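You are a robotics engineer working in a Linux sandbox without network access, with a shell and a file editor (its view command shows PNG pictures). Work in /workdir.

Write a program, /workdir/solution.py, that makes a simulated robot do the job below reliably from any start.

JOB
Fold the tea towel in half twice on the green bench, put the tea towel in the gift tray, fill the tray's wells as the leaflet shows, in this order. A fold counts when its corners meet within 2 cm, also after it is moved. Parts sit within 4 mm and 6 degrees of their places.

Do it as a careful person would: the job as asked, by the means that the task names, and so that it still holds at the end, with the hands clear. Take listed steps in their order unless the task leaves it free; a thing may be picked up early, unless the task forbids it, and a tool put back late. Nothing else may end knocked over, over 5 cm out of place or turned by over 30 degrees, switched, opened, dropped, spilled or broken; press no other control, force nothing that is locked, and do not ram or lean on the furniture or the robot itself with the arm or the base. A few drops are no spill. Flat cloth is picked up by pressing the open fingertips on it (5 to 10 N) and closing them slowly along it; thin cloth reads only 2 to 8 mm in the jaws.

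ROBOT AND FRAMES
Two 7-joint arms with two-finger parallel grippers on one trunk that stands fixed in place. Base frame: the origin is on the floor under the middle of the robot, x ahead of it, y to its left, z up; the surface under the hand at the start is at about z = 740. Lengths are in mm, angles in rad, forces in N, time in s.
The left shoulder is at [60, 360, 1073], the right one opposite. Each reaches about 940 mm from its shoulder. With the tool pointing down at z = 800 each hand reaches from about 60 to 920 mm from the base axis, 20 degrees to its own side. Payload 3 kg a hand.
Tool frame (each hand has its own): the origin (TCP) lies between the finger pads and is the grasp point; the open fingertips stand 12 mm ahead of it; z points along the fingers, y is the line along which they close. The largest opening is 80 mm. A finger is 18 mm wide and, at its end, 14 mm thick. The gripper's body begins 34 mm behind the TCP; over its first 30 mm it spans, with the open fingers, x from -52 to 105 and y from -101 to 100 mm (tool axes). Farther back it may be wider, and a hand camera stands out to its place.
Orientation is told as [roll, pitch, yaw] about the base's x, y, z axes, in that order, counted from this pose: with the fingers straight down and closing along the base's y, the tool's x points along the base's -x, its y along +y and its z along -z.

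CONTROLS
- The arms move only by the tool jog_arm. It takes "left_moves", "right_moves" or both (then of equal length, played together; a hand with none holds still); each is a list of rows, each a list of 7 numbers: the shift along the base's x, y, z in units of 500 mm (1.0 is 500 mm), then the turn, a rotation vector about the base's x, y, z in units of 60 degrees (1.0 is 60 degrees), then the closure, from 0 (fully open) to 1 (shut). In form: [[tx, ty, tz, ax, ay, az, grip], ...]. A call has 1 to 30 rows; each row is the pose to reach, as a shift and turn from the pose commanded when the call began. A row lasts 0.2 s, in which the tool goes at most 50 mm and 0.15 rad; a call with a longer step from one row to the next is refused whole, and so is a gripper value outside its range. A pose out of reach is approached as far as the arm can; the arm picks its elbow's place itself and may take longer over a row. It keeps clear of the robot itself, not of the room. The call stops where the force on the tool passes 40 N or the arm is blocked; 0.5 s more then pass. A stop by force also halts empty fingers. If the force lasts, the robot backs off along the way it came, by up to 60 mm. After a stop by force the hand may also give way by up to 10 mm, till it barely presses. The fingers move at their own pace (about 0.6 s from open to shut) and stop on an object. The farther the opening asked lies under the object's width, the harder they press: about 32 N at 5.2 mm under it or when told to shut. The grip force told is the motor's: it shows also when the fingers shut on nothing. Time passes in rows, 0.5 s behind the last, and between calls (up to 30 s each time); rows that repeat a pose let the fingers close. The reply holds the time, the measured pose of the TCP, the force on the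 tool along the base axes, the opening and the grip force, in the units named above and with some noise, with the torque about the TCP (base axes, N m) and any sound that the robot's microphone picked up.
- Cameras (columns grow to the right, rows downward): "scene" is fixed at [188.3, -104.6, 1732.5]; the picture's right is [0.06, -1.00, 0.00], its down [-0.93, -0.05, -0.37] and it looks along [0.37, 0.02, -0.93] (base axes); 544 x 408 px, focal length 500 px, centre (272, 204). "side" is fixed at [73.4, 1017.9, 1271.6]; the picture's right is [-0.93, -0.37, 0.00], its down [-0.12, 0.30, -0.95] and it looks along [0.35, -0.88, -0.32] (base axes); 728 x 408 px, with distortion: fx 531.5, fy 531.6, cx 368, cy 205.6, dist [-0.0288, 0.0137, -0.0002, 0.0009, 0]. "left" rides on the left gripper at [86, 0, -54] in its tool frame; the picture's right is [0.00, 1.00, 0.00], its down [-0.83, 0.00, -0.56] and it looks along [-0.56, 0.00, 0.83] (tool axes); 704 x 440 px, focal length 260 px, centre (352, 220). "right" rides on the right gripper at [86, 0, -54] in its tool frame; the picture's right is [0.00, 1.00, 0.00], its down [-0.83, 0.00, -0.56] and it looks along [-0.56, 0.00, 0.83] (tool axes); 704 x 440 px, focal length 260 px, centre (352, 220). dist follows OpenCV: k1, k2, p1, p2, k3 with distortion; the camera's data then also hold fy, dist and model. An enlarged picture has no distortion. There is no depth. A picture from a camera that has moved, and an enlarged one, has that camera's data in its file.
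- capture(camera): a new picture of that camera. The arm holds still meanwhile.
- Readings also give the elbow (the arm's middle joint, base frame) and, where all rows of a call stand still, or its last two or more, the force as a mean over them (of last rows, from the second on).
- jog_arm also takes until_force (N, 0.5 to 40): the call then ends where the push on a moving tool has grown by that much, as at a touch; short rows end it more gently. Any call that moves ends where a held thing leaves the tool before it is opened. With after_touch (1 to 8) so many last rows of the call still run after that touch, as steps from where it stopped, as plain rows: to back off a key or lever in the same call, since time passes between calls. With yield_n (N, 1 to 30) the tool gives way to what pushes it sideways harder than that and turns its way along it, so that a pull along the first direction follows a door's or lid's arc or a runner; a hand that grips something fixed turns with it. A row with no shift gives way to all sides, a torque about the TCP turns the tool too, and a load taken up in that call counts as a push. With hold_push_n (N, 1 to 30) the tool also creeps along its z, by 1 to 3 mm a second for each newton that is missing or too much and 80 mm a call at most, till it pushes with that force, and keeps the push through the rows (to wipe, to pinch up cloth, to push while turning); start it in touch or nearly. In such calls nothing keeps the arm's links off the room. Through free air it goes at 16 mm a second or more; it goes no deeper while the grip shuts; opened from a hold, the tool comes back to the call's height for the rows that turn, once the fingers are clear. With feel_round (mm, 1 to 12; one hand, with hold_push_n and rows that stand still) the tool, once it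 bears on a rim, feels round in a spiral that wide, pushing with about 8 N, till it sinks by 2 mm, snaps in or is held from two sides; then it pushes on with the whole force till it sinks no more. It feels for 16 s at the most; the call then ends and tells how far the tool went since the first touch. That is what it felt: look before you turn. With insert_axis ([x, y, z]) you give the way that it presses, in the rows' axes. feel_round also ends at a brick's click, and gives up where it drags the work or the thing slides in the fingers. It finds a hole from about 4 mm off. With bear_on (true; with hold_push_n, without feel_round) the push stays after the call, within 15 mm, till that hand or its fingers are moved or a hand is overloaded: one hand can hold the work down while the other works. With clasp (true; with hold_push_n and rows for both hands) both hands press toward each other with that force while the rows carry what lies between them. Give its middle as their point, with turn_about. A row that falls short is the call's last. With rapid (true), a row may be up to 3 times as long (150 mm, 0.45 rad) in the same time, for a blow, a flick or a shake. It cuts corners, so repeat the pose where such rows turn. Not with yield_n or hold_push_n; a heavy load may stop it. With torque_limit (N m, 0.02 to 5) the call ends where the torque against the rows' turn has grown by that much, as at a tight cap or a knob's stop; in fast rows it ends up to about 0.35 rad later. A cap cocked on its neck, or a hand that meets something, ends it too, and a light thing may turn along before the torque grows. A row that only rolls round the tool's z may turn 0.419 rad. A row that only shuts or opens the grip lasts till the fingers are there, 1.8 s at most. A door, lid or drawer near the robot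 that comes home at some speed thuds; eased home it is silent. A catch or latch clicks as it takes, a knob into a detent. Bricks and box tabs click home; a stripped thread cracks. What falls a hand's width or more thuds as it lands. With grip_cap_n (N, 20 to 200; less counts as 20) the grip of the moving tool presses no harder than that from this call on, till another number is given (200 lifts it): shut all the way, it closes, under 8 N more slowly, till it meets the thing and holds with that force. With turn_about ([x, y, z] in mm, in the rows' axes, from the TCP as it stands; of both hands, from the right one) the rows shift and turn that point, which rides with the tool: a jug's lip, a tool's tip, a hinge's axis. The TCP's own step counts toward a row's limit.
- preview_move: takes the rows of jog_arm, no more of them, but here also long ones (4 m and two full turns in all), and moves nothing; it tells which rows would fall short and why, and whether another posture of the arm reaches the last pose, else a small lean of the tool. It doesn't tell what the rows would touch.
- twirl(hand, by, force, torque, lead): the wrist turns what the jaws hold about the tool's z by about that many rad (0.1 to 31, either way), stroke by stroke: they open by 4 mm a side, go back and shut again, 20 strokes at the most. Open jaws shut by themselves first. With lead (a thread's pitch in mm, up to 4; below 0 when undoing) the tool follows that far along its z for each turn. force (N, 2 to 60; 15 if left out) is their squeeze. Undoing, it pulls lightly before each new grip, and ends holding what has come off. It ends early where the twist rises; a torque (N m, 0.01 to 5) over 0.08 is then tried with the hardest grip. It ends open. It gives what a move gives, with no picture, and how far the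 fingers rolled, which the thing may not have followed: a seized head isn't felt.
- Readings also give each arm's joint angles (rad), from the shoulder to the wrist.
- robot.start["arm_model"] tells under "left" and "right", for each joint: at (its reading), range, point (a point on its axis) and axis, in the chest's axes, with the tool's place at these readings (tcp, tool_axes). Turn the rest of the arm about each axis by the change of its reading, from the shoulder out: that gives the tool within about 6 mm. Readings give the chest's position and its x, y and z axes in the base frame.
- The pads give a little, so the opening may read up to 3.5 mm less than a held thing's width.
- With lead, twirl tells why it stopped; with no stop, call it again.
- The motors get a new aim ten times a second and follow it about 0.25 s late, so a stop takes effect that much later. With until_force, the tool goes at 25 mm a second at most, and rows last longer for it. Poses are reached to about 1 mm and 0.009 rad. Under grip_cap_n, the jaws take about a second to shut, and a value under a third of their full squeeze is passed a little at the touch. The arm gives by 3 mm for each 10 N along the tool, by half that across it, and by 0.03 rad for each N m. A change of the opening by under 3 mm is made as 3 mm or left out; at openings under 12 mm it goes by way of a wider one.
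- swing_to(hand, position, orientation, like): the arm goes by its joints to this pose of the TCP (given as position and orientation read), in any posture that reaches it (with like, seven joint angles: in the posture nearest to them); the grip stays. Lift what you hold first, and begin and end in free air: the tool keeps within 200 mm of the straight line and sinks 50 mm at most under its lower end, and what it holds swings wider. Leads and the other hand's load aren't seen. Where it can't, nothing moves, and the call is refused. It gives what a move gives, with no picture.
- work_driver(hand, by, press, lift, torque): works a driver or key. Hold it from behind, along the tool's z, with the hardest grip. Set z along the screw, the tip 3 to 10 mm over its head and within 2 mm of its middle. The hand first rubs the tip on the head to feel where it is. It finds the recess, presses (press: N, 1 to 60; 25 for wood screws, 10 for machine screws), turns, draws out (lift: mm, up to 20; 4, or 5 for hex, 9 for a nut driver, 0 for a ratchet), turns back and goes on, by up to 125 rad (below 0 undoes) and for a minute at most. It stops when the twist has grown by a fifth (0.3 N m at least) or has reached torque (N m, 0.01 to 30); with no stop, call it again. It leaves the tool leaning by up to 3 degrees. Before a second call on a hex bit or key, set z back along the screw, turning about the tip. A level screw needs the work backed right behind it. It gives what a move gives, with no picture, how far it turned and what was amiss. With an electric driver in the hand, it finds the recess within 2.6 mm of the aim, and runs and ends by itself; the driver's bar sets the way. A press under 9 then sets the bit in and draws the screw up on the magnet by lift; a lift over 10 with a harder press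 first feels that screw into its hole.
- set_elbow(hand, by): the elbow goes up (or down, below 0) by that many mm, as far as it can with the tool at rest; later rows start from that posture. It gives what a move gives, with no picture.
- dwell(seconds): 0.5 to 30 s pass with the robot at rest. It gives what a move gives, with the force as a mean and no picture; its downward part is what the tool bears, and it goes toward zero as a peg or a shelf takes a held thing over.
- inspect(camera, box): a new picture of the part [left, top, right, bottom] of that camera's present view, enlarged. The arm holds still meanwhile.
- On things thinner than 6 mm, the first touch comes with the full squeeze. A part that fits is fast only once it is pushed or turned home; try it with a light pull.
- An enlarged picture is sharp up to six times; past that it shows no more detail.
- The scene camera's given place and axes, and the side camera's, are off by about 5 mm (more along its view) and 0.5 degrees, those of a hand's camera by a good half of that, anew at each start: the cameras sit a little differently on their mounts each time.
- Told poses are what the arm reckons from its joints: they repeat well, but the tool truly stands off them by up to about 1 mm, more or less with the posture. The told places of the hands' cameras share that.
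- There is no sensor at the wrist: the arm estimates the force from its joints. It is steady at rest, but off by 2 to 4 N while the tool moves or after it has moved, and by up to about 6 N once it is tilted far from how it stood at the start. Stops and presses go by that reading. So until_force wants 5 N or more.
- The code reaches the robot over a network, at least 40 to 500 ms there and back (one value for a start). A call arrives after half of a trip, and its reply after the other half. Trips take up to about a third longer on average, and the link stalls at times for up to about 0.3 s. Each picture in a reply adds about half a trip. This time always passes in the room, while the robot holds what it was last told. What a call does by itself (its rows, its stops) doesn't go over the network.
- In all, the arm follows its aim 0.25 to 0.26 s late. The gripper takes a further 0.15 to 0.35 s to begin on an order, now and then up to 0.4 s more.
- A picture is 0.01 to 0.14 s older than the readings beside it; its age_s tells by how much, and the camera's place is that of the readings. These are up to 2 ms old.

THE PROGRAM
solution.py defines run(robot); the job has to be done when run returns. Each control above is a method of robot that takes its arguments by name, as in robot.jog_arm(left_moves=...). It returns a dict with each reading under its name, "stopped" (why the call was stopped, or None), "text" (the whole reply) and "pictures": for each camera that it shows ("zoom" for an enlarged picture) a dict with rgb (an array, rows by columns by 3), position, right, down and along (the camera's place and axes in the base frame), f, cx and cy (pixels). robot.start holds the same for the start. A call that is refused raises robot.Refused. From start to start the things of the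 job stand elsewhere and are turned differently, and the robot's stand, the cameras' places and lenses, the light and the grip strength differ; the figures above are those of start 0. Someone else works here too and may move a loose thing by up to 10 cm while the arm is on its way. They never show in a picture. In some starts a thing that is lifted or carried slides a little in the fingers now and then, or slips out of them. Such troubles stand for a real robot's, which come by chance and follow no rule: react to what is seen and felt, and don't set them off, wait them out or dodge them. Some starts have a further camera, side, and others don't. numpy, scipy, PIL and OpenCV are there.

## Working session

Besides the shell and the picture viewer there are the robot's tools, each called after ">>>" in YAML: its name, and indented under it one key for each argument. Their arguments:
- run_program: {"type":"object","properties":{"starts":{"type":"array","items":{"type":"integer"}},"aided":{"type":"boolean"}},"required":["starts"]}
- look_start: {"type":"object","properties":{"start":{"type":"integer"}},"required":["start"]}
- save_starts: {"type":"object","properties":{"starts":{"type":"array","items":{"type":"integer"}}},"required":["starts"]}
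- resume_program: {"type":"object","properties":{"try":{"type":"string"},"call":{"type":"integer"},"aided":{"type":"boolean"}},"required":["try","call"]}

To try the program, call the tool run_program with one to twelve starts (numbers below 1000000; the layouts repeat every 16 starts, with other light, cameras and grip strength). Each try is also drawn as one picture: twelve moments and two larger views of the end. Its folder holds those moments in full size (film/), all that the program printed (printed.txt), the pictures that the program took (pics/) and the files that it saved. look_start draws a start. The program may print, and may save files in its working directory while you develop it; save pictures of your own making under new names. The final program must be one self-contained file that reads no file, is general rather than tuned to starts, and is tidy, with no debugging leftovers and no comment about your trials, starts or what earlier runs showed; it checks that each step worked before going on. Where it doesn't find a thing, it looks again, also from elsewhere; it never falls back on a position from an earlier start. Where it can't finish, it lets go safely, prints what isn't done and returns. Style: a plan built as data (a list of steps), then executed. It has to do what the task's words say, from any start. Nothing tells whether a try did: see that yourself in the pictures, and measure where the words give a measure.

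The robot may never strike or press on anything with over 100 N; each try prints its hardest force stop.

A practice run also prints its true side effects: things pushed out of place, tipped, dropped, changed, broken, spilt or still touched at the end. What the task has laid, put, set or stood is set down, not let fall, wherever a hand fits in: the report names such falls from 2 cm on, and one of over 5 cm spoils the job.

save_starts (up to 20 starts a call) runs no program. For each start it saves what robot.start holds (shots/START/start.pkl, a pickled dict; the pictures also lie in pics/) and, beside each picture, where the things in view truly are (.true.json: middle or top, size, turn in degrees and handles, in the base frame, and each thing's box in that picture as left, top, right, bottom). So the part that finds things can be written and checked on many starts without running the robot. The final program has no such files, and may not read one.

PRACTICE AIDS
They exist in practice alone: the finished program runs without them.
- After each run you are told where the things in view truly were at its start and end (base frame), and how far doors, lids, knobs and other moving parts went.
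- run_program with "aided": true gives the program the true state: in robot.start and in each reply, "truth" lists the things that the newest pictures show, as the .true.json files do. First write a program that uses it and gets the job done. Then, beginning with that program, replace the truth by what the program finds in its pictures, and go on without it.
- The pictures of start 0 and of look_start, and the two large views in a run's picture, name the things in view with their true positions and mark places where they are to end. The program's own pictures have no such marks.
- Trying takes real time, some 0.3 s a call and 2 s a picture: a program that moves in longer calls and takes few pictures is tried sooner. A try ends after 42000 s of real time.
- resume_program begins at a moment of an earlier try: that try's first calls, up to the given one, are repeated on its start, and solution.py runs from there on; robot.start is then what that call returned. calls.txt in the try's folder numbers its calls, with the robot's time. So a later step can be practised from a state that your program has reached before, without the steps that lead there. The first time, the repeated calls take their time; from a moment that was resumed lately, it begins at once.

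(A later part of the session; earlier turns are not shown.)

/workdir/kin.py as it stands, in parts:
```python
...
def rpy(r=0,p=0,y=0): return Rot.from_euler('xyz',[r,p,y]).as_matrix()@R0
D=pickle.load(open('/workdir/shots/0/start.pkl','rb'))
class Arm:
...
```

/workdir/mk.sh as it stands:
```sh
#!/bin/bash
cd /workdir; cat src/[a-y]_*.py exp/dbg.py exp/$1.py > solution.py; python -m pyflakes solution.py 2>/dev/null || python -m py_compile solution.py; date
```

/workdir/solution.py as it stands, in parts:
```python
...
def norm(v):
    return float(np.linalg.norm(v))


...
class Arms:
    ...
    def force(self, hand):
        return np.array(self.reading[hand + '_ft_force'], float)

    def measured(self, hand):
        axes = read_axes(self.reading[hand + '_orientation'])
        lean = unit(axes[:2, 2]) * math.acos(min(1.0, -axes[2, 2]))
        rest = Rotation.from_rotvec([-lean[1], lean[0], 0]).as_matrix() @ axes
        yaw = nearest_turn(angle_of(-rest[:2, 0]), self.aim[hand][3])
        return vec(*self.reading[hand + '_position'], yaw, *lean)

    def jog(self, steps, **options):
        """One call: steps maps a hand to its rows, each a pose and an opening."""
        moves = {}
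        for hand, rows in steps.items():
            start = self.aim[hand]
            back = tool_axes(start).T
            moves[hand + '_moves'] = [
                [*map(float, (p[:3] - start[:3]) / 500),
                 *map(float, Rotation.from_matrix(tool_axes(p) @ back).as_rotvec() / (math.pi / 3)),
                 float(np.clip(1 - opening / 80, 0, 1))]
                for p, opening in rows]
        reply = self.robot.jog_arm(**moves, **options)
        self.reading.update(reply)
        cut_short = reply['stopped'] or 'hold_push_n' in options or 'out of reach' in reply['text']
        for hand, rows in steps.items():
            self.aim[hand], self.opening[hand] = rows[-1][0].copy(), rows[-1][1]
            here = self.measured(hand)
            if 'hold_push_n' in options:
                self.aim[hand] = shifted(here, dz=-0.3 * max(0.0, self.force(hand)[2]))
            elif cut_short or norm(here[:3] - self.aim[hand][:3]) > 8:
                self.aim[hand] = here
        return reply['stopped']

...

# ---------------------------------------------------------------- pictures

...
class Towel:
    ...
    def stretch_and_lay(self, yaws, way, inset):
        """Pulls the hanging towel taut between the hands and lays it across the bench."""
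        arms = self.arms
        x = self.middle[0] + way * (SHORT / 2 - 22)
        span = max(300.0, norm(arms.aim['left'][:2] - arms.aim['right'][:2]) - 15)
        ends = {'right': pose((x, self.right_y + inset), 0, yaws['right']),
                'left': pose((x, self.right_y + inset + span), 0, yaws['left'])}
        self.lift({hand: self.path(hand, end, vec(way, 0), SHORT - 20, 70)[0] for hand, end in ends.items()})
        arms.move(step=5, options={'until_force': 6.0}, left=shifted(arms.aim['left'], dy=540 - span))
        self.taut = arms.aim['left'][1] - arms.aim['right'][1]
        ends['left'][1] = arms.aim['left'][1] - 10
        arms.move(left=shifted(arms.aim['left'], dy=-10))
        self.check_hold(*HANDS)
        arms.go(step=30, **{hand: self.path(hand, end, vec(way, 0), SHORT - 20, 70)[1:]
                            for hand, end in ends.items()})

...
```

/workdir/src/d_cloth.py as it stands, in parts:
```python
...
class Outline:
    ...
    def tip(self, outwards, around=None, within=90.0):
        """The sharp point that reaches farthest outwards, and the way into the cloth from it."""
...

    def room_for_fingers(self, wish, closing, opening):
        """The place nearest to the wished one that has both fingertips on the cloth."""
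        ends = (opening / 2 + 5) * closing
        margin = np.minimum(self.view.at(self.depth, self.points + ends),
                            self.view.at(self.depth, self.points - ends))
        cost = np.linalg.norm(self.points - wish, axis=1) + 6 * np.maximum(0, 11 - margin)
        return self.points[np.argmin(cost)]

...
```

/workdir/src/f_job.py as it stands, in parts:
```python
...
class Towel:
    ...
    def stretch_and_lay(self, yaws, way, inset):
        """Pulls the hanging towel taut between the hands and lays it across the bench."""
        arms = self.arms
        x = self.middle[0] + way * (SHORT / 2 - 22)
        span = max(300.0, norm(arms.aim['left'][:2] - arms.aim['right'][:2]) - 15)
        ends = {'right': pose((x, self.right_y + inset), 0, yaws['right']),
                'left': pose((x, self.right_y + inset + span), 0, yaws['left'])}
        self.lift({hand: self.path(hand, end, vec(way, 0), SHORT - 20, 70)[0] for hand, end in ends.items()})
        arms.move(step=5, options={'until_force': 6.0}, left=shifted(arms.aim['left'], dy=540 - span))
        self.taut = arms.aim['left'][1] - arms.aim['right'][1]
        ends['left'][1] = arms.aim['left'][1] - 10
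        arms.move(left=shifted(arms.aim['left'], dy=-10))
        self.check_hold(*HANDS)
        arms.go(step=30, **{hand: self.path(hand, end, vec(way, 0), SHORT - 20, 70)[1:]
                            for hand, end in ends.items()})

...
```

>>> run_program:
  starts: [0,4,6,12,13,9,16,22]
  aided: true

```text
start 0: the program crashed; ended at 6 s after 5 calls; force stops 0; side effects: none; picture: runs/023_start0/film.png
truly, at the start (base frame, mm): tea towel middle [498.0, 166.0, 758.0], its own corners [[425.0, 119.0, 741.0], [477.0, 52.0, 741.0], [505.0, 241.0, 741.0], [437.0, 270.0, 742.0]], 26% lying open; green bench top [695.0, -50.0, 740.0], turned 90.0 degrees; gift tray top [500.0, -293.0, 744.0], turned 90.0 degrees; copper cup middle [760.0, -293.0, 770.0], turned -135.0 degrees; copper cup middle [707.0, -95.0, 770.0], turned 84.0 degrees; tea tin middle [729.0, -210.0, 775.0], turned -135.0 degrees; pocket flask middle [740.0, -418.0, 820.0], turned -178.0 degrees; gift tray middle [500.0, -330.0, 757.0], turned -90.0 degrees
truly, at the end (base frame, mm): tea towel middle [498.0, 166.0, 758.0], its own corners [[425.0, 119.0, 741.0], [477.0, 52.0, 741.0], [505.0, 241.0, 741.0], [437.0, 270.0, 742.0]], 26% lying open; green bench top [695.0, -50.0, 740.0], turned 90.0 degrees; gift tray top [500.0, -293.0, 744.0], turned 90.0 degrees; copper cup middle [760.0, -293.0, 770.0], turned -135.0 degrees; copper cup middle [707.0, -95.0, 770.0], turned 84.0 degrees; tea tin middle [729.0, -210.0, 775.0], turned -135.0 degrees; pocket flask middle [740.0, -418.0, 820.0], turned -178.0 degrees; gift tray middle [500.0, -330.0, 757.0], turned -90.0 degrees
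Traceback (most recent call last):
  File "solution.py", line 585, in run
    yaws=t.draw_out(o); way=1; t.stretch_and_lay(yaws,way,10); note('draw'); t.let_go(*HANDS)
  File "solution.py", line 523, in draw_out
    tip = max(tips, key=lambda t: norm(t[0] - outline.middle) - 70 * outline.fill(t[0]))
  File "solution.py", line 523, in <lambda>
    tip = max(tips, key=lambda t: norm(t[0] - outline.middle) - 70 * outline.fill(t[0]))
                                                                     ^^^^^^^^^^^^
AttributeError: 'Outline' object has no attribute 'fill'

start 4: the program crashed; ended at 7 s after 5 calls; force stops 0; side effects: none; picture: runs/023_start4/film.png
truly, at the start (base frame, mm): tea towel middle [423.0, 206.0, 757.0], its own corners [[384.0, 123.0, 741.0], [470.0, 92.0, 741.0], [375.0, 312.0, 741.0], [327.0, 231.0, 748.0]], 29% lying open; green bench top [595.0, 50.0, 740.0], turned 90.0 degrees; gift tray top [400.0, -193.0, 744.0], turned 90.0 degrees; copper cup middle [655.0, -164.0, 770.0], turned 138.0 degrees; copper cup middle [638.0, 12.0, 770.0], turned -98.0 degrees; tea tin middle [488.0, -7.0, 775.0], turned 15.0 degrees; pocket flask middle [666.0, -290.0, 820.0], turned -115.0 degrees; gift tray middle [400.0, -230.0, 757.0], turned -90.0 degrees; large mug box middle [890.0, -390.0, 840.0], turned -88.0 degrees; gift leaflet middle [842.0, -62.0, 873.0], turned -93.0 degrees; large mug box middle [890.0, -500.0, 840.0], turned -91.0 degrees
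truly, at the end (base frame, mm): tea towel middle [423.0, 206.0, 757.0], its own corners [[384.0, 123.0, 741.0], [470.0, 92.0, 741.0], [375.0, 312.0, 741.0], [327.0, 231.0, 748.0]], 29% lying open; green bench top [595.0, 50.0, 740.0], turned 90.0 degrees; gift tray top [400.0, -193.0, 744.0], turned 90.0 degrees; copper cup middle [655.0, -164.0, 770.0], turned 138.0 degrees; copper cup middle [638.0, 12.0, 770.0], turned -98.0 degrees; tea tin middle [488.0, -7.0, 775.0], turned 15.0 degrees; pocket flask middle [666.0, -290.0, 820.0], turned -115.0 degrees; gift tray middle [400.0, -230.0, 757.0], turned -90.0 degrees
Traceback (most recent call last):
  File "solution.py", line 585, in run
    yaws=t.draw_out(o); way=1; t.stretch_and_lay(yaws,way,10); note('draw'); t.let_go(*HANDS)
  File "solution.py", line 523, in draw_out
    tip = max(tips, key=lambda t: norm(t[0] - outline.middle) - 70 * outline.fill(t[0]))
  File "solution.py", line 523, in <lambda>
    tip = max(tips, key=lambda t: norm(t[0] - outline.middle) - 70 * outline.fill(t[0]))
                                                                     ^^^^^^^^^^^^
AttributeError: 'Outline' object has no attribute 'fill'

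start 6: the program crashed; ended at 6 s after 5 calls; force stops 0; side effects: none; picture: runs/023_start6/film.png
truly, at the start (base frame, mm): tea towel middle [489.0, 156.0, 758.0], its own corners [[401.0, 120.0, 741.0], [460.0, 44.0, 741.0], [519.0, 269.0, 741.0], [532.0, 320.0, 741.0]], 28% lying open; green bench top [695.0, -50.0, 740.0], turned 90.0 degrees; gift tray top [500.0, -293.0, 744.0], turned 90.0 degrees; copper cup middle [791.0, -47.0, 770.0], turned 67.0 degrees; copper cup middle [595.0, -81.0, 770.0], turned 21.0 degrees; tea tin middle [729.0, -365.0, 775.0], turned -179.0 degrees; pocket flask middle [743.0, -196.0, 820.0], turned 31.0 degrees; gift tray middle [500.0, -330.0, 757.0], turned -90.0 degrees
truly, at the end (base frame, mm): tea towel middle [489.0, 156.0, 758.0], its own corners [[401.0, 120.0, 741.0], [460.0, 44.0, 741.0], [519.0, 269.0, 741.0], [532.0, 320.0, 741.0]], 28% lying open; green bench top [695.0, -50.0, 740.0], turned 90.0 degrees; gift tray top [500.0, -293.0, 744.0], turned 90.0 degrees; copper cup middle [791.0, -47.0, 770.0], turned 67.0 degrees; copper cup middle [595.0, -81.0, 770.0], turned 21.0 degrees; tea tin middle [729.0, -365.0, 775.0], turned -179.0 degrees; pocket flask middle [743.0, -196.0, 820.0], turned 31.0 degrees; gift tray middle [500.0, -330.0, 757.0], turned -90.0 degrees
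Traceback (most recent call last):
  File "solution.py", line 585, in run
    yaws=t.draw_out(o); way=1; t.stretch_and_lay(yaws,way,10); note('draw'); t.let_go(*HANDS)
  File "solution.py", line 523, in draw_out
    tip = max(tips, key=lambda t: norm(t[0] - outline.middle) - 70 * outline.fill(t[0]))
  File "solution.py", line 523, in <lambda>
    tip = max(tips, key=lambda t: norm(t[0] - outline.middle) - 70 * outline.fill(t[0]))
                                                                     ^^^^^^^^^^^^
AttributeError: 'Outline' object has no attribute 'fill'

start 12: the program crashed; ended at 6 s after 5 calls; force stops 0; side effects: none; picture: runs/023_start12/film.png
truly, at the start (base frame, mm): tea towel middle [414.0, 227.0, 755.0], its own corners [[376.0, 155.0, 741.0], [448.0, 114.0, 745.0], [373.0, 339.0, 741.0], [305.0, 349.0, 741.0]], 30% lying open; green bench top [645.0, 0.0, 740.0], turned 90.0 degrees; gift tray top [450.0, -243.0, 744.0], turned 90.0 degrees; copper cup middle [716.0, -53.0, 770.0], turned -96.0 degrees; copper cup middle [708.0, -138.0, 770.0], turned 49.0 degrees; tea tin middle [730.0, -265.0, 775.0], turned 8.0 degrees; pocket flask middle [619.0, -82.0, 820.0], turned 153.0 degrees; gift tray middle [450.0, -280.0, 757.0], turned -90.0 degrees; gift leaflet middle [900.0, -50.0, 873.0], turned -90.0 degrees; large mug box middle [940.0, -440.0, 840.0], turned -88.0 degrees
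truly, at the end (base frame, mm): tea towel middle [414.0, 227.0, 755.0], its own corners [[376.0, 155.0, 741.0], [448.0, 114.0, 745.0], [373.0, 339.0, 741.0], [305.0, 349.0, 741.0]], 30% lying open; green bench top [645.0, 0.0, 740.0], turned 90.0 degrees; gift tray top [450.0, -243.0, 744.0], turned 90.0 degrees; copper cup middle [716.0, -53.0, 770.0], turned -96.0 degrees; copper cup middle [708.0, -138.0, 770.0], turned 49.0 degrees; tea tin middle [730.0, -265.0, 775.0], turned 8.0 degrees; pocket flask middle [619.0, -82.0, 820.0], turned 153.0 degrees; gift tray middle [450.0, -280.0, 757.0], turned -90.0 degrees
Traceback (most recent call last):
  File "solution.py", line 585, in run
    yaws=t.draw_out(o); way=1; t.stretch_and_lay(yaws,way,10); note('draw'); t.let_go(*HANDS)
  File "solution.py", line 523, in draw_out
    tip = max(tips, key=lambda t: norm(t[0] - outline.middle) - 70 * outline.fill(t[0]))
  File "solution.py", line 523, in <lambda>
    tip = max(tips, key=lambda t: norm(t[0] - outline.middle) - 70 * outline.fill(t[0]))
                                                                     ^^^^^^^^^^^^
AttributeError: 'Outline' object has no attribute 'fill'

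start 13: the program crashed; ended at 7 s after 5 calls; force stops 0; side effects: none; picture: runs/023_start13/film.png
truly, at the start (base frame, mm): tea towel middle [535.0, 164.0, 758.0], its own corners [[487.0, 84.0, 741.0], [578.0, 65.0, 742.0], [505.0, 246.0, 741.0], [397.0, 157.0, 743.0]], 27% lying open; green bench top [695.0, -50.0, 740.0], turned 90.0 degrees; gift tray top [500.0, -293.0, 744.0], turned 90.0 degrees; copper cup middle [558.0, -52.0, 770.0], turned 6.0 degrees; copper cup middle [664.0, -107.0, 770.0], turned -70.0 degrees; tea tin middle [743.0, -363.0, 775.0], turned -110.0 degrees; pocket flask middle [721.0, -209.0, 820.0], turned -83.0 degrees; gift tray middle [500.0, -330.0, 757.0], turned -90.0 degrees; gift leaflet middle [917.0, -194.0, 873.0], turned -90.0 degrees
truly, at the end (base frame, mm): tea towel middle [535.0, 164.0, 758.0], its own corners [[487.0, 84.0, 741.0], [578.0, 65.0, 742.0], [505.0, 246.0, 741.0], [397.0, 157.0, 743.0]], 27% lying open; green bench top [695.0, -50.0, 740.0], turned 90.0 degrees; gift tray top [500.0, -293.0, 744.0], turned 90.0 degrees; copper cup middle [558.0, -52.0, 770.0], turned 6.0 degrees; copper cup middle [664.0, -107.0, 770.0], turned -70.0 degrees; tea tin middle [743.0, -363.0, 775.0], turned -110.0 degrees; pocket flask middle [721.0, -209.0, 820.0], turned -83.0 degrees; gift tray middle [500.0, -330.0, 757.0], turned -90.0 degrees
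Traceback (most recent call last):
  File "solution.py", line 585, in run
    yaws=t.draw_out(o); way=1; t.stretch_and_lay(yaws,way,10); note('draw'); t.let_go(*HANDS)
  File "solution.py", line 523, in draw_out
    tip = max(tips, key=lambda t: norm(t[0] - outline.middle) - 70 * outline.fill(t[0]))
  File "solution.py", line 523, in <lambda>
    tip = max(tips, key=lambda t: norm(t[0] - outline.middle) - 70 * outline.fill(t[0]))
                                                                     ^^^^^^^^^^^^
AttributeError: 'Outline' object has no attribute 'fill'

start 9: the program crashed; ended at 6 s after 5 calls; force stops 0; side effects: none; picture: runs/023_start9/film.png
truly, at the start (base frame, mm): tea towel middle [618.0, 42.0, 757.0], its own corners [[529.0, 1.0, 741.0], [578.0, -72.0, 741.0], [660.0, 151.0, 741.0], [642.0, 190.0, 741.0]], 26% lying open; green bench top [795.0, -100.0, 740.0], turned 90.0 degrees; gift tray top [600.0, -343.0, 744.0], turned 90.0 degrees; copper cup middle [803.0, -202.0, 770.0], turned -45.0 degrees; copper cup middle [733.0, -113.0, 770.0], turned -43.0 degrees; tea tin middle [883.0, -505.0, 775.0], turned 59.0 degrees; pocket flask middle [805.0, -439.0, 820.0], turned 115.0 degrees; gift tray middle [600.0, -380.0, 757.0], turned -90.0 degrees
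truly, at the end (base frame, mm): tea towel middle [618.0, 42.0, 757.0], its own corners [[529.0, 1.0, 741.0], [578.0, -72.0, 741.0], [660.0, 151.0, 741.0], [642.0, 190.0, 741.0]], 26% lying open; green bench top [795.0, -100.0, 740.0], turned 90.0 degrees; gift tray top [600.0, -343.0, 744.0], turned 90.0 degrees; copper cup middle [803.0, -202.0, 770.0], turned -45.0 degrees; copper cup middle [733.0, -113.0, 770.0], turned -43.0 degrees; tea tin middle [883.0, -505.0, 775.0], turned 59.0 degrees; pocket flask middle [805.0, -439.0, 820.0], turned 115.0 degrees; gift tray middle [600.0, -380.0, 757.0], turned -90.0 degrees
Traceback (most recent call last):
  File "solution.py", line 585, in run
    yaws=t.draw_out(o); way=1; t.stretch_and_lay(yaws,way,10); note('draw'); t.let_go(*HANDS)
  File "solution.py", line 523, in draw_out
    tip = max(tips, key=lambda t: norm(t[0] - outline.middle) - 70 * outline.fill(t[0]))
  File "solution.py", line 523, in <lambda>
    tip = max(tips, key=lambda t: norm(t[0] - outline.middle) - 70 * outline.fill(t[0]))
                                                                     ^^^^^^^^^^^^
AttributeError: 'Outline' object has no attribute 'fill'

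start 16: the program crashed; ended at 6 s after 5 calls; force stops 0; side effects: none; picture: runs/023_start16/film.png
truly, at the start (base frame, mm): tea towel middle [498.0, 166.0, 758.0], its own corners [[425.0, 119.0, 741.0], [477.0, 52.0, 741.0], [505.0, 241.0, 741.0], [437.0, 270.0, 742.0]], 26% lying open; green bench top [695.0, -50.0, 740.0], turned 90.0 degrees; gift tray top [500.0, -293.0, 744.0], turned 90.0 degrees; copper cup middle [760.0, -293.0, 770.0], turned -135.0 degrees; copper cup middle [707.0, -95.0, 770.0], turned 84.0 degrees; tea tin middle [729.0, -210.0, 775.0], turned -135.0 degrees; pocket flask middle [740.0, -418.0, 820.0], turned -178.0 degrees; gift tray middle [500.0, -330.0, 757.0], turned -90.0 degrees
truly, at the end (base frame, mm): tea towel middle [498.0, 166.0, 758.0], its own corners [[425.0, 119.0, 741.0], [477.0, 52.0, 741.0], [505.0, 241.0, 741.0], [437.0, 270.0, 742.0]], 26% lying open; green bench top [695.0, -50.0, 740.0], turned 90.0 degrees; gift tray top [500.0, -293.0, 744.0], turned 90.0 degrees; copper cup middle [760.0, -293.0, 770.0], turned -135.0 degrees; copper cup middle [707.0, -95.0, 770.0], turned 84.0 degrees; tea tin middle [729.0, -210.0, 775.0], turned -135.0 degrees; pocket flask middle [740.0, -418.0, 820.0], turned -178.0 degrees; gift tray middle [500.0, -330.0, 757.0], turned -90.0 degrees
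Traceback (most recent call last):
  File "solution.py", line 585, in run
    yaws=t.draw_out(o); way=1; t.stretch_and_lay(yaws,way,10); note('draw'); t.let_go(*HANDS)
  File "solution.py", line 523, in draw_out
    tip = max(tips, key=lambda t: norm(t[0] - outline.middle) - 70 * outline.fill(t[0]))
  File "solution.py", line 523, in <lambda>
    tip = max(tips, key=lambda t: norm(t[0] - outline.middle) - 70 * outline.fill(t[0]))
                                                                     ^^^^^^^^^^^^
AttributeError: 'Outline' object has no attribute 'fill'

start 22: the program crashed; ended at 6 s after 5 calls; force stops 0; side effects: none; picture: runs/023_start22/film.png
truly, at the start (base frame, mm): tea towel middle [489.0, 156.0, 758.0], its own corners [[401.0, 120.0, 741.0], [460.0, 44.0, 741.0], [519.0, 269.0, 741.0], [532.0, 320.0, 741.0]], 28% lying open; green bench top [695.0, -50.0, 740.0], turned 90.0 degrees; gift tray top [500.0, -293.0, 744.0], turned 90.0 degrees; copper cup middle [791.0, -47.0, 770.0], turned 67.0 degrees; copper cup middle [595.0, -81.0, 770.0], turned 21.0 degrees; tea tin middle [729.0, -365.0, 775.0], turned -179.0 degrees; pocket flask middle [743.0, -196.0, 820.0], turned 31.0 degrees; gift tray middle [500.0, -330.0, 757.0], turned -90.0 degrees
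truly, at the end (base frame, mm): tea towel middle [489.0, 156.0, 758.0], its own corners [[401.0, 120.0, 741.0], [460.0, 44.0, 741.0], [519.0, 269.0, 741.0], [532.0, 320.0, 741.0]], 28% lying open; green bench top [695.0, -50.0, 740.0], turned 90.0 degrees; gift tray top [500.0, -293.0, 744.0], turned 90.0 degrees; copper cup middle [791.0, -47.0, 770.0], turned 67.0 degrees; copper cup middle [595.0, -81.0, 770.0], turned 21.0 degrees; tea tin middle [729.0, -365.0, 775.0], turned -179.0 degrees; pocket flask middle [743.0, -196.0, 820.0], turned 31.0 degrees; gift tray middle [500.0, -330.0, 757.0], turned -90.0 degrees
Traceback (most recent call last):
  File "solution.py", line 585, in run
    yaws=t.draw_out(o); way=1; t.stretch_and_lay(yaws,way,10); note('draw'); t.let_go(*HANDS)
  File "solution.py", line 523, in draw_out
    tip = max(tips, key=lambda t: norm(t[0] - outline.middle) - 70 * outline.fill(t[0]))
  File "solution.py", line 523, in <lambda>
    tip = max(tips, key=lambda t: norm(t[0] - outline.middle) - 70 * outline.fill(t[0]))
                                                                     ^^^^^^^^^^^^
AttributeError: 'Outline' object has no attribute 'fill'
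```

```bash
cd /workdir; for d in runs/023_*; do echo $d; grep '^##' $d/log.txt; done
```

```text
runs/023_start0
runs/023_start12
runs/023_start13
runs/023_start16
runs/023_start22
runs/023_start4
runs/023_start6
runs/023_start9
```

```bash
cd /workdir && python - <<'EOF'
s=open('src/d_cloth.py').read()
s=s.replace('''    def room_for_fingers''','''    def fill(self, tip, radius=45.0):
        """The angle that the cloth takes up around a tip."""
        close = np.linalg.norm(self.points - tip, axis=1) < radius
        return 2 * close.sum() * self.view.step ** 2 / radius ** 2

    def room_for_fingers''')
open('src/d_cloth.py','w').write(s)
EOF
cat > mock.py <<'EOF'
# offline smoke test: kinematic robot, flat painted towel that cycles through shapes
import sys,pickle,os,runpy,numpy as np,cv2,math
from scipy.spatial.transform import Rotation as Rot
R0=np.diag([-1.,1.,-1.])
class Refused(Exception): pass
class Mock:
    Refused=Refused
    def __init__(s,shapes):
        s.start=pickle.load(open('/workdir/shots/0/start.pkl','rb')); s.t=0; s.shapes=shapes; s.k=0
        s.p={h:np.array(s.start[h+'_position'],float) for h in('left','right')}; s.R={h:R0.copy() for h in s.p}; s.w={h:80. for h in s.p}; s.hold={h:False for h in s.p}
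        s.start['truth']=s.truth()
    def truth(s): return [dict(name='tea towel',own_corners=[[0,0,741]]*4,lies_open=.3,top_z=900)]
    def reply(s,stopped=None):
        d=dict(time=s.t,stopped=stopped,text='',pictures={},truth=s.truth())
        for h in s.p: d.update({h+'_position':s.p[h].tolist(),h+'_orientation':Rot.from_matrix(s.R[h]@R0).as_euler('xyz').tolist(),h+'_width':s.w[h],h+'_ft_force':[0,0,0],h+'_torque':[0,0,0],h+'_finger_force':0})
        return d
    def dwell(s,seconds): return s.reply()
    def jog_arm(s,left_moves=None,right_moves=None,**k):
        if left_moves and right_moves: assert len(left_moves)==len(right_moves)
        for h,m in(('left',left_moves),('right',right_moves)):
            if not m: continue
            assert 1<=len(m)<=30; m=np.array(m); lim=3 if k.get('rapid') else 1
            d=np.diff(np.vstack([np.zeros(3),m[:,:3]]),axis=0)*500; assert np.linalg.norm(d,axis=1).max()<=50.01*lim,d
            r=[Rot.identity()]+[Rot.from_rotvec(x*math.pi/3) for x in m[:,3:6]]
            assert max((b*a.inv()).magnitude() for a,b in zip(r,r[1:]))<=0.1501*lim
            s.p[h]=s.p[h]+m[-1,:3]*500; s.R[h]=r[-1].as_matrix()@s.R[h]; w=80*(1-m[-1,6])
            if 'hold_push_n' in k: s.p[h][2]=754
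            if s.hold[h] and w>20 and h=='left': s.k+=1
            s.hold[h]=w<3; s.w[h]=max(w,3.0); n=len(m)
        s.t+=0.2*n+.5; return s.reply('touch' if 'until_force' in k else None)
    def capture(s,camera):
        if camera not in s.p: return dict(pictures={camera:s.start['pictures']['scene']},text='',stopped=None)
        R=s.R[camera]; pos=s.p[camera]+R@[86,0,-54]; ax=[R@v for v in([0,1,0],[-.8253,0,-.5646],[-.5646,0,.8253])]
        v,u=np.indices((440,704)); ray=((u-352)/260)[...,None]*ax[0]+((v-220)/260)[...,None]*ax[1]+ax[2]
        P=pos+ray*((742-pos[2])/np.minimum(ray[...,2:],-1e-3)); x,y=P[...,0],P[...,1]
        im=np.full((440,704,3),120,np.uint8); im[(x>330)&(x<1060)&(abs(y+50)<640)]=(90,115,92)
        cx,cy,a,b,ang=s.shapes[min(s.k,len(s.shapes)-1)]; X=(x-cx)*math.cos(ang)+(y-cy)*math.sin(ang); Y=-(x-cx)*math.sin(ang)+(y-cy)*math.cos(ang)
        m=(abs(X)<a/2)&(abs(Y)<b/2); im[m]=(130,125,118); im[m&((X%40<10)|(Y%40<10))]=(70,80,120)
        return dict(pictures={camera:dict(rgb=im,position=pos,right=ax[0],down=ax[1],along=ax[2],f=260,cx=352,cy=220)},text='',stopped=None)
shapes=eval(sys.argv[1]) if len(sys.argv)>1 else [(500,200,180,300,.3),(500,300,200,400,.4),(500,300,120,350,.1),(510,330,250,450,0),(510,330,320,450,0)]
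os.makedirs('/tmp/mk',exist_ok=True); os.chdir('/tmp/mk'); r=Mock(shapes)
runpy.run_path('/workdir/solution.py')['run'](r); print('mock ok',r.t)
EOF
./mk.sh t4; python mock.py && grep '^##' /tmp/mk/log.txt
```

```text
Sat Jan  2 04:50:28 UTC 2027
mock ok 157.9
## #23 draw taut 540 l c0 [897 897] w3.0 r c0 [670 670] w3.0 open 0.3
## look #27 box 402 202 area 55 open 0.3
## #36 tips taut 501 l c0 [683 683] w3.0 r c0 [397 397] w3.0 open 0.3
## look #40 box 352 122 area 29 open 0.3
## #50 tips taut 450 l c0 [839 839] w3.0 r c0 [670 670] w3.0 open 0.3
## look #54 box 450 250 area 79 open 0.3
## #64 hem taut 481 l c0 [700 700] w3.0 r c0 [406 406] w3.0 open 0.3
## look #69 box 450 308 area 97 open 0.3
```

```bash
cd /workdir && sed -i "s/arms.move(step=5, options={'until_force'/arms.move(step=10, options={'until_force'/" src/f_job.py && ./mk.sh t4
```

```text
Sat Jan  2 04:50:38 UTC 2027
```

>>> run_program:
  starts: [0,4,6,12,13,9,16,22]
  aided: true

```text
start 0: the program ran to its end; ended at 166 s after 70 calls; force stops 2, the hardest at 46 N; side effects: none; picture: runs/024_start0/film.png
truly, at the start (base frame, mm): tea towel middle [498.0, 166.0, 758.0], its own corners [[425.0, 119.0, 741.0], [477.0, 52.0, 741.0], [505.0, 241.0, 741.0], [437.0, 270.0, 742.0]], 26% lying open; green bench top [695.0, -50.0, 740.0], turned 90.0 degrees; gift tray top [500.0, -293.0, 744.0], turned 90.0 degrees; copper cup middle [760.0, -293.0, 770.0], turned -135.0 degrees; copper cup middle [707.0, -95.0, 770.0], turned 84.0 degrees; tea tin middle [729.0, -210.0, 775.0], turned -135.0 degrees; pocket flask middle [740.0, -418.0, 820.0], turned -178.0 degrees; gift tray middle [500.0, -330.0, 757.0], turned -90.0 degrees
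truly, at the end (base frame, mm): tea towel middle [546.0, 243.0, 748.0], its own corners [[657.0, 447.0, 754.0], [510.0, 406.0, 752.0], [381.0, 36.0, 741.0], [640.0, 101.0, 742.0]], 67% lying open; green bench top [695.0, -50.0, 740.0], turned 90.0 degrees; gift tray top [500.0, -293.0, 744.0], turned 90.0 degrees; copper cup middle [760.0, -293.0, 770.0], turned -135.0 degrees; copper cup middle [707.0, -95.0, 770.0], turned 84.0 degrees; tea tin middle [729.0, -210.0, 775.0], turned -135.0 degrees; pocket flask middle [740.0, -418.0, 820.0], turned -178.0 degrees; gift tray middle [500.0, -330.0, 757.0], turned -90.0 degrees

start 4: the program ran to its end; ended at 201 s after 68 calls; force stops 1, the hardest at 40 N; side effects: none; picture: runs/024_start4/film.png
truly, at the start (base frame, mm): tea towel middle [423.0, 206.0, 757.0], its own corners [[384.0, 123.0, 741.0], [470.0, 92.0, 741.0], [375.0, 312.0, 741.0], [327.0, 231.0, 748.0]], 29% lying open; green bench top [595.0, 50.0, 740.0], turned 90.0 degrees; gift tray top [400.0, -193.0, 744.0], turned 90.0 degrees; copper cup middle [655.0, -164.0, 770.0], turned 138.0 degrees; copper cup middle [638.0, 12.0, 770.0], turned -98.0 degrees; tea tin middle [488.0, -7.0, 775.0], turned 15.0 degrees; pocket flask middle [666.0, -290.0, 820.0], turned -115.0 degrees; gift tray middle [400.0, -230.0, 757.0], turned -90.0 degrees; large mug box middle [890.0, -390.0, 840.0], turned -88.0 degrees; gift leaflet middle [842.0, -62.0, 873.0], turned -93.0 degrees; large mug box middle [890.0, -500.0, 840.0], turned -91.0 degrees
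truly, at the end (base frame, mm): tea towel middle [564.0, 319.0, 748.0], its own corners [[391.0, 275.0, 741.0], [598.0, 100.0, 770.0], [452.0, 467.0, 742.0], [636.0, 520.0, 741.0]], 48% lying open; green bench top [595.0, 50.0, 740.0], turned 90.0 degrees; gift tray top [400.0, -193.0, 744.0], turned 90.0 degrees; copper cup middle [655.0, -164.0, 770.0], turned 138.0 degrees; copper cup middle [638.0, 12.0, 770.0], turned -98.0 degrees; tea tin middle [488.0, -7.0, 775.0], turned 15.0 degrees; pocket flask middle [666.0, -290.0, 820.0], turned -115.0 degrees; gift tray middle [400.0, -230.0, 757.0], turned -90.0 degrees

start 6: the program ran to its end; ended at 194 s after 76 calls; force stops 2, the hardest at 40 N; side effects: none; picture: runs/024_start6/film.png
truly, at the start (base frame, mm): tea towel middle [489.0, 156.0, 758.0], its own corners [[401.0, 120.0, 741.0], [460.0, 44.0, 741.0], [519.0, 269.0, 741.0], [532.0, 320.0, 741.0]], 28% lying open; green bench top [695.0, -50.0, 740.0], turned 90.0 degrees; gift tray top [500.0, -293.0, 744.0], turned 90.0 degrees; copper cup middle [791.0, -47.0, 770.0], turned 67.0 degrees; copper cup middle [595.0, -81.0, 770.0], turned 21.0 degrees; tea tin middle [729.0, -365.0, 775.0], turned -179.0 degrees; pocket flask middle [743.0, -196.0, 820.0], turned 31.0 degrees; gift tray middle [500.0, -330.0, 757.0], turned -90.0 degrees
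truly, at the end (base frame, mm): tea towel middle [570.0, 297.0, 750.0], its own corners [[671.0, 464.0, 763.0], [381.0, 483.0, 743.0], [595.0, 322.0, 742.0], [637.0, 76.0, 759.0]], 48% lying open; green bench top [695.0, -50.0, 740.0], turned 90.0 degrees; gift tray top [500.0, -293.0, 744.0], turned 90.0 degrees; copper cup middle [791.0, -47.0, 770.0], turned 67.0 degrees; copper cup middle [595.0, -81.0, 770.0], turned 21.0 degrees; tea tin middle [729.0, -365.0, 775.0], turned -179.0 degrees; pocket flask middle [743.0, -196.0, 820.0], turned 31.0 degrees; gift tray middle [500.0, -330.0, 757.0], turned -90.0 degrees

start 12: the program ran to its end; ended at 147 s after 67 calls; force stops 6, the hardest at 60 N; side effects: none; picture: runs/024_start12/film.png
truly, at the start (base frame, mm): tea towel middle [414.0, 227.0, 755.0], its own corners [[376.0, 155.0, 741.0], [448.0, 114.0, 745.0], [373.0, 339.0, 741.0], [305.0, 349.0, 741.0]], 30% lying open; green bench top [645.0, 0.0, 740.0], turned 90.0 degrees; gift tray top [450.0, -243.0, 744.0], turned 90.0 degrees; copper cup middle [716.0, -53.0, 770.0], turned -96.0 degrees; copper cup middle [708.0, -138.0, 770.0], turned 49.0 degrees; tea tin middle [730.0, -265.0, 775.0], turned 8.0 degrees; pocket flask middle [619.0, -82.0, 820.0], turned 153.0 degrees; gift tray middle [450.0, -280.0, 757.0], turned -90.0 degrees; gift leaflet middle [900.0, -50.0, 873.0], turned -90.0 degrees; large mug box middle [940.0, -440.0, 840.0], turned -88.0 degrees
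truly, at the end (base frame, mm): tea towel middle [403.0, 306.0, 747.0], its own corners [[607.0, 131.0, 741.0], [297.0, 105.0, 741.0], [331.0, 470.0, 764.0], [378.0, 318.0, 741.0]], 52% lying open; green bench top [645.0, 0.0, 740.0], turned 90.0 degrees; gift tray top [450.0, -243.0, 744.0], turned 90.0 degrees; copper cup middle [716.0, -53.0, 770.0], turned -96.0 degrees; copper cup middle [708.0, -138.0, 770.0], turned 49.0 degrees; tea tin middle [730.0, -265.0, 775.0], turned 8.0 degrees; pocket flask middle [619.0, -82.0, 820.0], turned 153.0 degrees; gift tray middle [450.0, -280.0, 757.0], turned -90.0 degrees

start 13: the program crashed; ended at 68 s after 27 calls; force stops 0; side effects: gt towel on the floor; picture: runs/024_start13/film.png
truly, at the start (base frame, mm): tea towel middle [535.0, 164.0, 758.0], its own corners [[487.0, 84.0, 741.0], [578.0, 65.0, 742.0], [505.0, 246.0, 741.0], [397.0, 157.0, 743.0]], 27% lying open; green bench top [695.0, -50.0, 740.0], turned 90.0 degrees; gift tray top [500.0, -293.0, 744.0], turned 90.0 degrees; copper cup middle [558.0, -52.0, 770.0], turned 6.0 degrees; copper cup middle [664.0, -107.0, 770.0], turned -70.0 degrees; tea tin middle [743.0, -363.0, 775.0], turned -110.0 degrees; pocket flask middle [721.0, -209.0, 820.0], turned -83.0 degrees; gift tray middle [500.0, -330.0, 757.0], turned -90.0 degrees; gift leaflet middle [917.0, -194.0, 873.0], turned -90.0 degrees
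truly, at the end (base frame, mm): tea towel middle [268.0, 572.0, 15.0], its own corners [[347.0, 577.0, 1.0], [152.0, 536.0, 1.0], [318.0, 524.0, 5.0], [315.0, 615.0, 21.0]], 20% lying open; green bench top [695.0, -50.0, 740.0], turned 90.0 degrees; gift tray top [500.0, -293.0, 744.0], turned 90.0 degrees; copper cup middle [558.0, -52.0, 770.0], turned 6.0 degrees; copper cup middle [664.0, -107.0, 770.0], turned -70.0 degrees; tea tin middle [743.0, -363.0, 775.0], turned -110.0 degrees; pocket flask middle [721.0, -209.0, 820.0], turned -83.0 degrees; gift tray middle [500.0, -330.0, 757.0], turned -90.0 degrees
Traceback (most recent call last):
  File "solution.py", line 595, in run
    o=t.overview(); m,ax,L,W=o.box()
  File "solution.py", line 396, in overview
    return self.outline('left')
           ~~~~~~~~~~~~^^^^^^^^
  File "solution.py", line 389, in outline
    return Outline(TopView(cell.picture(hand), (cell.near - 20, cell.right_edge),
  File "solution.py", line 283, in __init__
    raise Trouble('the towel is not in view')
<run_path>.Trouble: the towel is not in view

start 9: the program ran to its end; ended at 206 s after 78 calls; force stops 0; side effects: none; picture: runs/024_start9/film.png
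truly, at the start (base frame, mm): tea towel middle [618.0, 42.0, 757.0], its own corners [[529.0, 1.0, 741.0], [578.0, -72.0, 741.0], [660.0, 151.0, 741.0], [642.0, 190.0, 741.0]], 26% lying open; green bench top [795.0, -100.0, 740.0], turned 90.0 degrees; gift tray top [600.0, -343.0, 744.0], turned 90.0 degrees; copper cup middle [803.0, -202.0, 770.0], turned -45.0 degrees; copper cup middle [733.0, -113.0, 770.0], turned -43.0 degrees; tea tin middle [883.0, -505.0, 775.0], turned 59.0 degrees; pocket flask middle [805.0, -439.0, 820.0], turned 115.0 degrees; gift tray middle [600.0, -380.0, 757.0], turned -90.0 degrees
truly, at the end (base frame, mm): tea towel middle [620.0, 110.0, 743.0], its own corners [[767.0, 336.0, 744.0], [452.0, 327.0, 741.0], [481.0, -124.0, 741.0], [780.0, -90.0, 761.0]], 94% lying open; green bench top [795.0, -100.0, 740.0], turned 90.0 degrees; gift tray top [600.0, -343.0, 744.0], turned 90.0 degrees; copper cup middle [803.0, -202.0, 770.0], turned -45.0 degrees; copper cup middle [733.0, -113.0, 770.0], turned -43.0 degrees; tea tin middle [883.0, -505.0, 775.0], turned 59.0 degrees; pocket flask middle [805.0, -439.0, 820.0], turned 115.0 degrees; gift tray middle [600.0, -380.0, 757.0], turned -90.0 degrees

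start 16: the program ran to its end; ended at 148 s after 66 calls; force stops 2, the hardest at 52 N; side effects: none; picture: runs/024_start16/film.png
truly, at the start (base frame, mm): tea towel middle [498.0, 166.0, 758.0], its own corners [[425.0, 119.0, 741.0], [477.0, 52.0, 741.0], [505.0, 241.0, 741.0], [437.0, 270.0, 742.0]], 26% lying open; green bench top [695.0, -50.0, 740.0], turned 90.0 degrees; gift tray top [500.0, -293.0, 744.0], turned 90.0 degrees; copper cup middle [760.0, -293.0, 770.0], turned -135.0 degrees; copper cup middle [707.0, -95.0, 770.0], turned 84.0 degrees; tea tin middle [729.0, -210.0, 775.0], turned -135.0 degrees; pocket flask middle [740.0, -418.0, 820.0], turned -178.0 degrees; gift tray middle [500.0, -330.0, 757.0], turned -90.0 degrees
truly, at the end (base frame, mm): tea towel middle [509.0, 436.0, 757.0], its own corners [[491.0, 541.0, 746.0], [557.0, 482.0, 757.0], [505.0, 338.0, 767.0], [467.0, 348.0, 741.0]], 17% lying open; green bench top [695.0, -50.0, 740.0], turned 90.0 degrees; gift tray top [500.0, -293.0, 744.0], turned 90.0 degrees; copper cup middle [760.0, -293.0, 770.0], turned -135.0 degrees; copper cup middle [707.0, -95.0, 770.0], turned 84.0 degrees; tea tin middle [729.0, -210.0, 775.0], turned -135.0 degrees; pocket flask middle [740.0, -418.0, 820.0], turned -178.0 degrees; gift tray middle [500.0, -330.0, 757.0], turned -90.0 degrees

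start 22: the program ran to its end; ended at 209 s after 78 calls; force stops 0; side effects: none; picture: runs/024_start22/film.png
truly, at the start (base frame, mm): tea towel middle [489.0, 156.0, 758.0], its own corners [[401.0, 120.0, 741.0], [460.0, 44.0, 741.0], [519.0, 269.0, 741.0], [532.0, 320.0, 741.0]], 28% lying open; green bench top [695.0, -50.0, 740.0], turned 90.0 degrees; gift tray top [500.0, -293.0, 744.0], turned 90.0 degrees; copper cup middle [791.0, -47.0, 770.0], turned 67.0 degrees; copper cup middle [595.0, -81.0, 770.0], turned 21.0 degrees; tea tin middle [729.0, -365.0, 775.0], turned -179.0 degrees; pocket flask middle [743.0, -196.0, 820.0], turned 31.0 degrees; gift tray middle [500.0, -330.0, 757.0], turned -90.0 degrees
truly, at the end (base frame, mm): tea towel middle [564.0, 304.0, 745.0], its own corners [[646.0, 49.0, 752.0], [624.0, 347.0, 741.0], [375.0, 493.0, 741.0], [674.0, 464.0, 741.0]], 49% lying open; green bench top [695.0, -50.0, 740.0], turned 90.0 degrees; gift tray top [500.0, -293.0, 744.0], turned 90.0 degrees; copper cup middle [791.0, -47.0, 770.0], turned 67.0 degrees; copper cup middle [595.0, -81.0, 770.0], turned 21.0 degrees; tea tin middle [729.0, -365.0, 775.0], turned -179.0 degrees; pocket flask middle [743.0, -196.0, 820.0], turned 31.0 degrees; gift tray middle [500.0, -330.0, 757.0], turned -90.0 degrees
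```

```bash
cd /workdir; for d in runs/024_*; do echo $d; grep '^##' $d/log.txt; done
```

```text
runs/024_start0
## #9 TROUBLE the towel is not between the fingers taut 0 l c0 [23 85] w71.5 r c1 [514 573] w79.9 open 0.26
## look #14 box 297 220 area 29 open 0.27
## #18 TROUBLE the towel is not between the fingers taut 0 l c0 [ 21 103] w79.9 r c1 [508 571] w79.9 open 0.27
## look #23 box 300 221 area 29 open 0.27
## #39 draw taut 500 l c0 [ 11 190] w3.1 r c2 [ 17 268] w2.2 open 0.43
## look #43 box 490 223 area 49 open 0.44
## #52 tips taut 429 l c1 [  5 204] w2.7 r c2 [ 24 193] w3.8 open 0.71
## look #56 box 464 288 area 83 open 0.8
## #66 tips taut 348 l c0 [ 17 141] w3.6 r c3 [ 25 268] w2.5 open 0.64
## look #70 box 426 296 area 70 open 0.67
runs/024_start12
## #21 draw taut 471 l c2 [ 51 206] w3.6 r c0 [ 13 208] w3.4 open 0.4
## look #25 box 474 220 area 46 open 0.43
## #35 apex taut 379 l c2 [ 37 191] w5.9 r c1 [ 27 192] w2.8 open 0.47
## look #39 box 432 300 area 51 open 0.5
## #44 TROUBLE the towel is not between the fingers taut 379 l c2 [ 34 191] w64.4 r c0 [ 32 256] w49.8 open 0.5
## look #49 box 428 300 area 52 open 0.52
## #53 TROUBLE the towel is not between the fingers taut 379 l c2 [ 32 189] w70.8 r c1 [564 602] w80.1 open 0.52
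## look #58 box 430 302 area 52 open 0.52
## #62 TROUBLE the towel is not between the fingers taut 379 l c2 [ 30 187] w58.5 r c1 [565 602] w80.1 open 0.52
## look #67 box 432 302 area 52 open 0.52
runs/024_start13
## #22 TROUBLE the towel has slipped out of the right hand taut 532 l c3 [ 29 230] w2.9 r c3 [551 553] w0.0 open 0.16
runs/024_start16
## #9 TROUBLE the towel is not between the fingers taut 0 l c0 [21 84] w39.9 r c1 [513 570] w80.2 open 0.26
## look #14 box 285 216 area 27 open 0.26
## #30 draw taut 540 l c0 [ 14 295] w12.2 r c2 [ 24 263] w2.7 open 0.54
## look #34 box 540 273 area 61 open 0.59
## #42 TROUBLE the towel has slipped out of the left hand taut 457 l c0 [463 467] w0.0 r c2 [ 29 245] w3.0 open 0.12
## look #47 box 221 153 area 17 open 0.14
## #49 TROUBLE the towel is not in view taut 457 l c2 [176 178] w80.2 r c2 [573 599] w80.2 open 0.14
## look #51 box 203 156 area 16 open 0.14
## #60 TROUBLE the right hand stayed 99 mm short: None taut 457 l c0 [30 56] w6.8 r c2 [225 249] w80.2 open 0.16
## look #66 box 207 161 area 18 open 0.17
runs/024_start22
## #21 draw taut 528 l c3 [ 53 223] w2.0 r c1 [ 21 276] w3.4 open 0.52
## look #25 box 426 309 area 62 open 0.6
## #34 apex taut 450 l c3 [ 66 197] w2.8 r c0 [ 23 267] w3.1 open 0.7
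## look #38 box 425 293 area 76 open 0.78
## #48 tips taut 360 l c2 [ 32 255] w3.9 r c1 [  9 279] w1.7 open 0.62
## look #52 box 374 307 area 67 open 0.65
## #61 apex taut 504 l c2 [ 28 248] w4.2 r c0 [ 15 288] w3.1 open 0.41
## look #65 box 423 243 area 44 open 0.47
## #74 apex taut 377 l c3 [ 12 103] w2.8 r c0 [ 31 271] w3.1 open 0.46
## look #78 box 436 319 area 49 open 0.49
runs/024_start4
## #23 draw taut 530 l c0 [ 22 261] w2.9 r c2 [ 32 273] w2.6 open 0.46
## look #27 box 443 211 area 43 open 0.14
## #30 TROUBLE no corner of the towel is where it should lie taut 530 l c0 [ 41 150] w80.1 r c2 [224 346] w80.1 open 0.21
## look #32 box 469 217 area 47 open 0.15
## #34 TROUBLE the towel is not in view taut 530 l c0 [289 293] w80.1 r c0 [603 611] w80.1 open 0.3
## look #36 box 298 236 area 33 open 0.3
## #52 draw taut 527 l c3 [ 21 263] w2.6 r c1 [ 20 265] w3.6 open 0.48
## look #56 box 415 278 area 53 open 0.49
## #63 TROUBLE the towel is not between the fingers taut 527 l c3 [ 43 218] w49.4 r c0 [ 19 205] w39.8 open 0.48
## look #68 box 430 262 area 52 open 0.48
runs/024_start6
## #11 TROUBLE the towel is not between the fingers taut 0 l c0 [30 77] w72.1 r c1 [506 552] w79.9 open 0.27
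## look #16 box 297 192 area 29 open 0.27
## #22 TROUBLE the towel is not between the fingers taut 0 l c0 [40 78] w39.3 r c1 [504 546] w79.9 open 0.27
## look #27 box 301 192 area 30 open 0.28
## #45 draw taut 424 l c0 [ 39 130] w5.0 r c2 [ 58 151] w3.9 open 0.36
## look #49 box 438 204 area 49 open 0.45
## #58 tips taut 540 l c1 [ 16 297] w2.8 r c3 [  8 275] w4.1 open 0.53
## look #62 box 470 248 area 54 open 0.57
## #72 apex taut 388 l c0 [ 17 152] w4.8 r c3 [  9 245] w5.3 open 0.47
## look #76 box 417 302 area 50 open 0.48
runs/024_start9
## #21 draw taut 464 l c0 [  5 200] w4.2 r c2 [ 35 277] w3.0 open 0.45
## look #25 box 489 285 area 56 open 0.53
## #34 apex taut 358 l c0 [ 25 222] w3.1 r c3 [ 25 140] w2.5 open 0.44
## look #38 box 398 306 area 48 open 0.46
## #47 tips taut 540 l c0 [ 29 244] w3.1 r c2 [ 23 270] w3.1 open 0.45
## look #51 box 537 249 area 54 open 0.5
## #61 tips taut 393 l c1 [  8 296] w2.5 r c2 [ 34 225] w3.3 open 0.8
## look #65 box 456 327 area 91 open 0.9
## #74 tips taut 400 l c0 [  4 300] w1.9 r c3 [ 23 273] w3.1 open 0.86
## look #78 box 457 338 area 99 open 0.94
```

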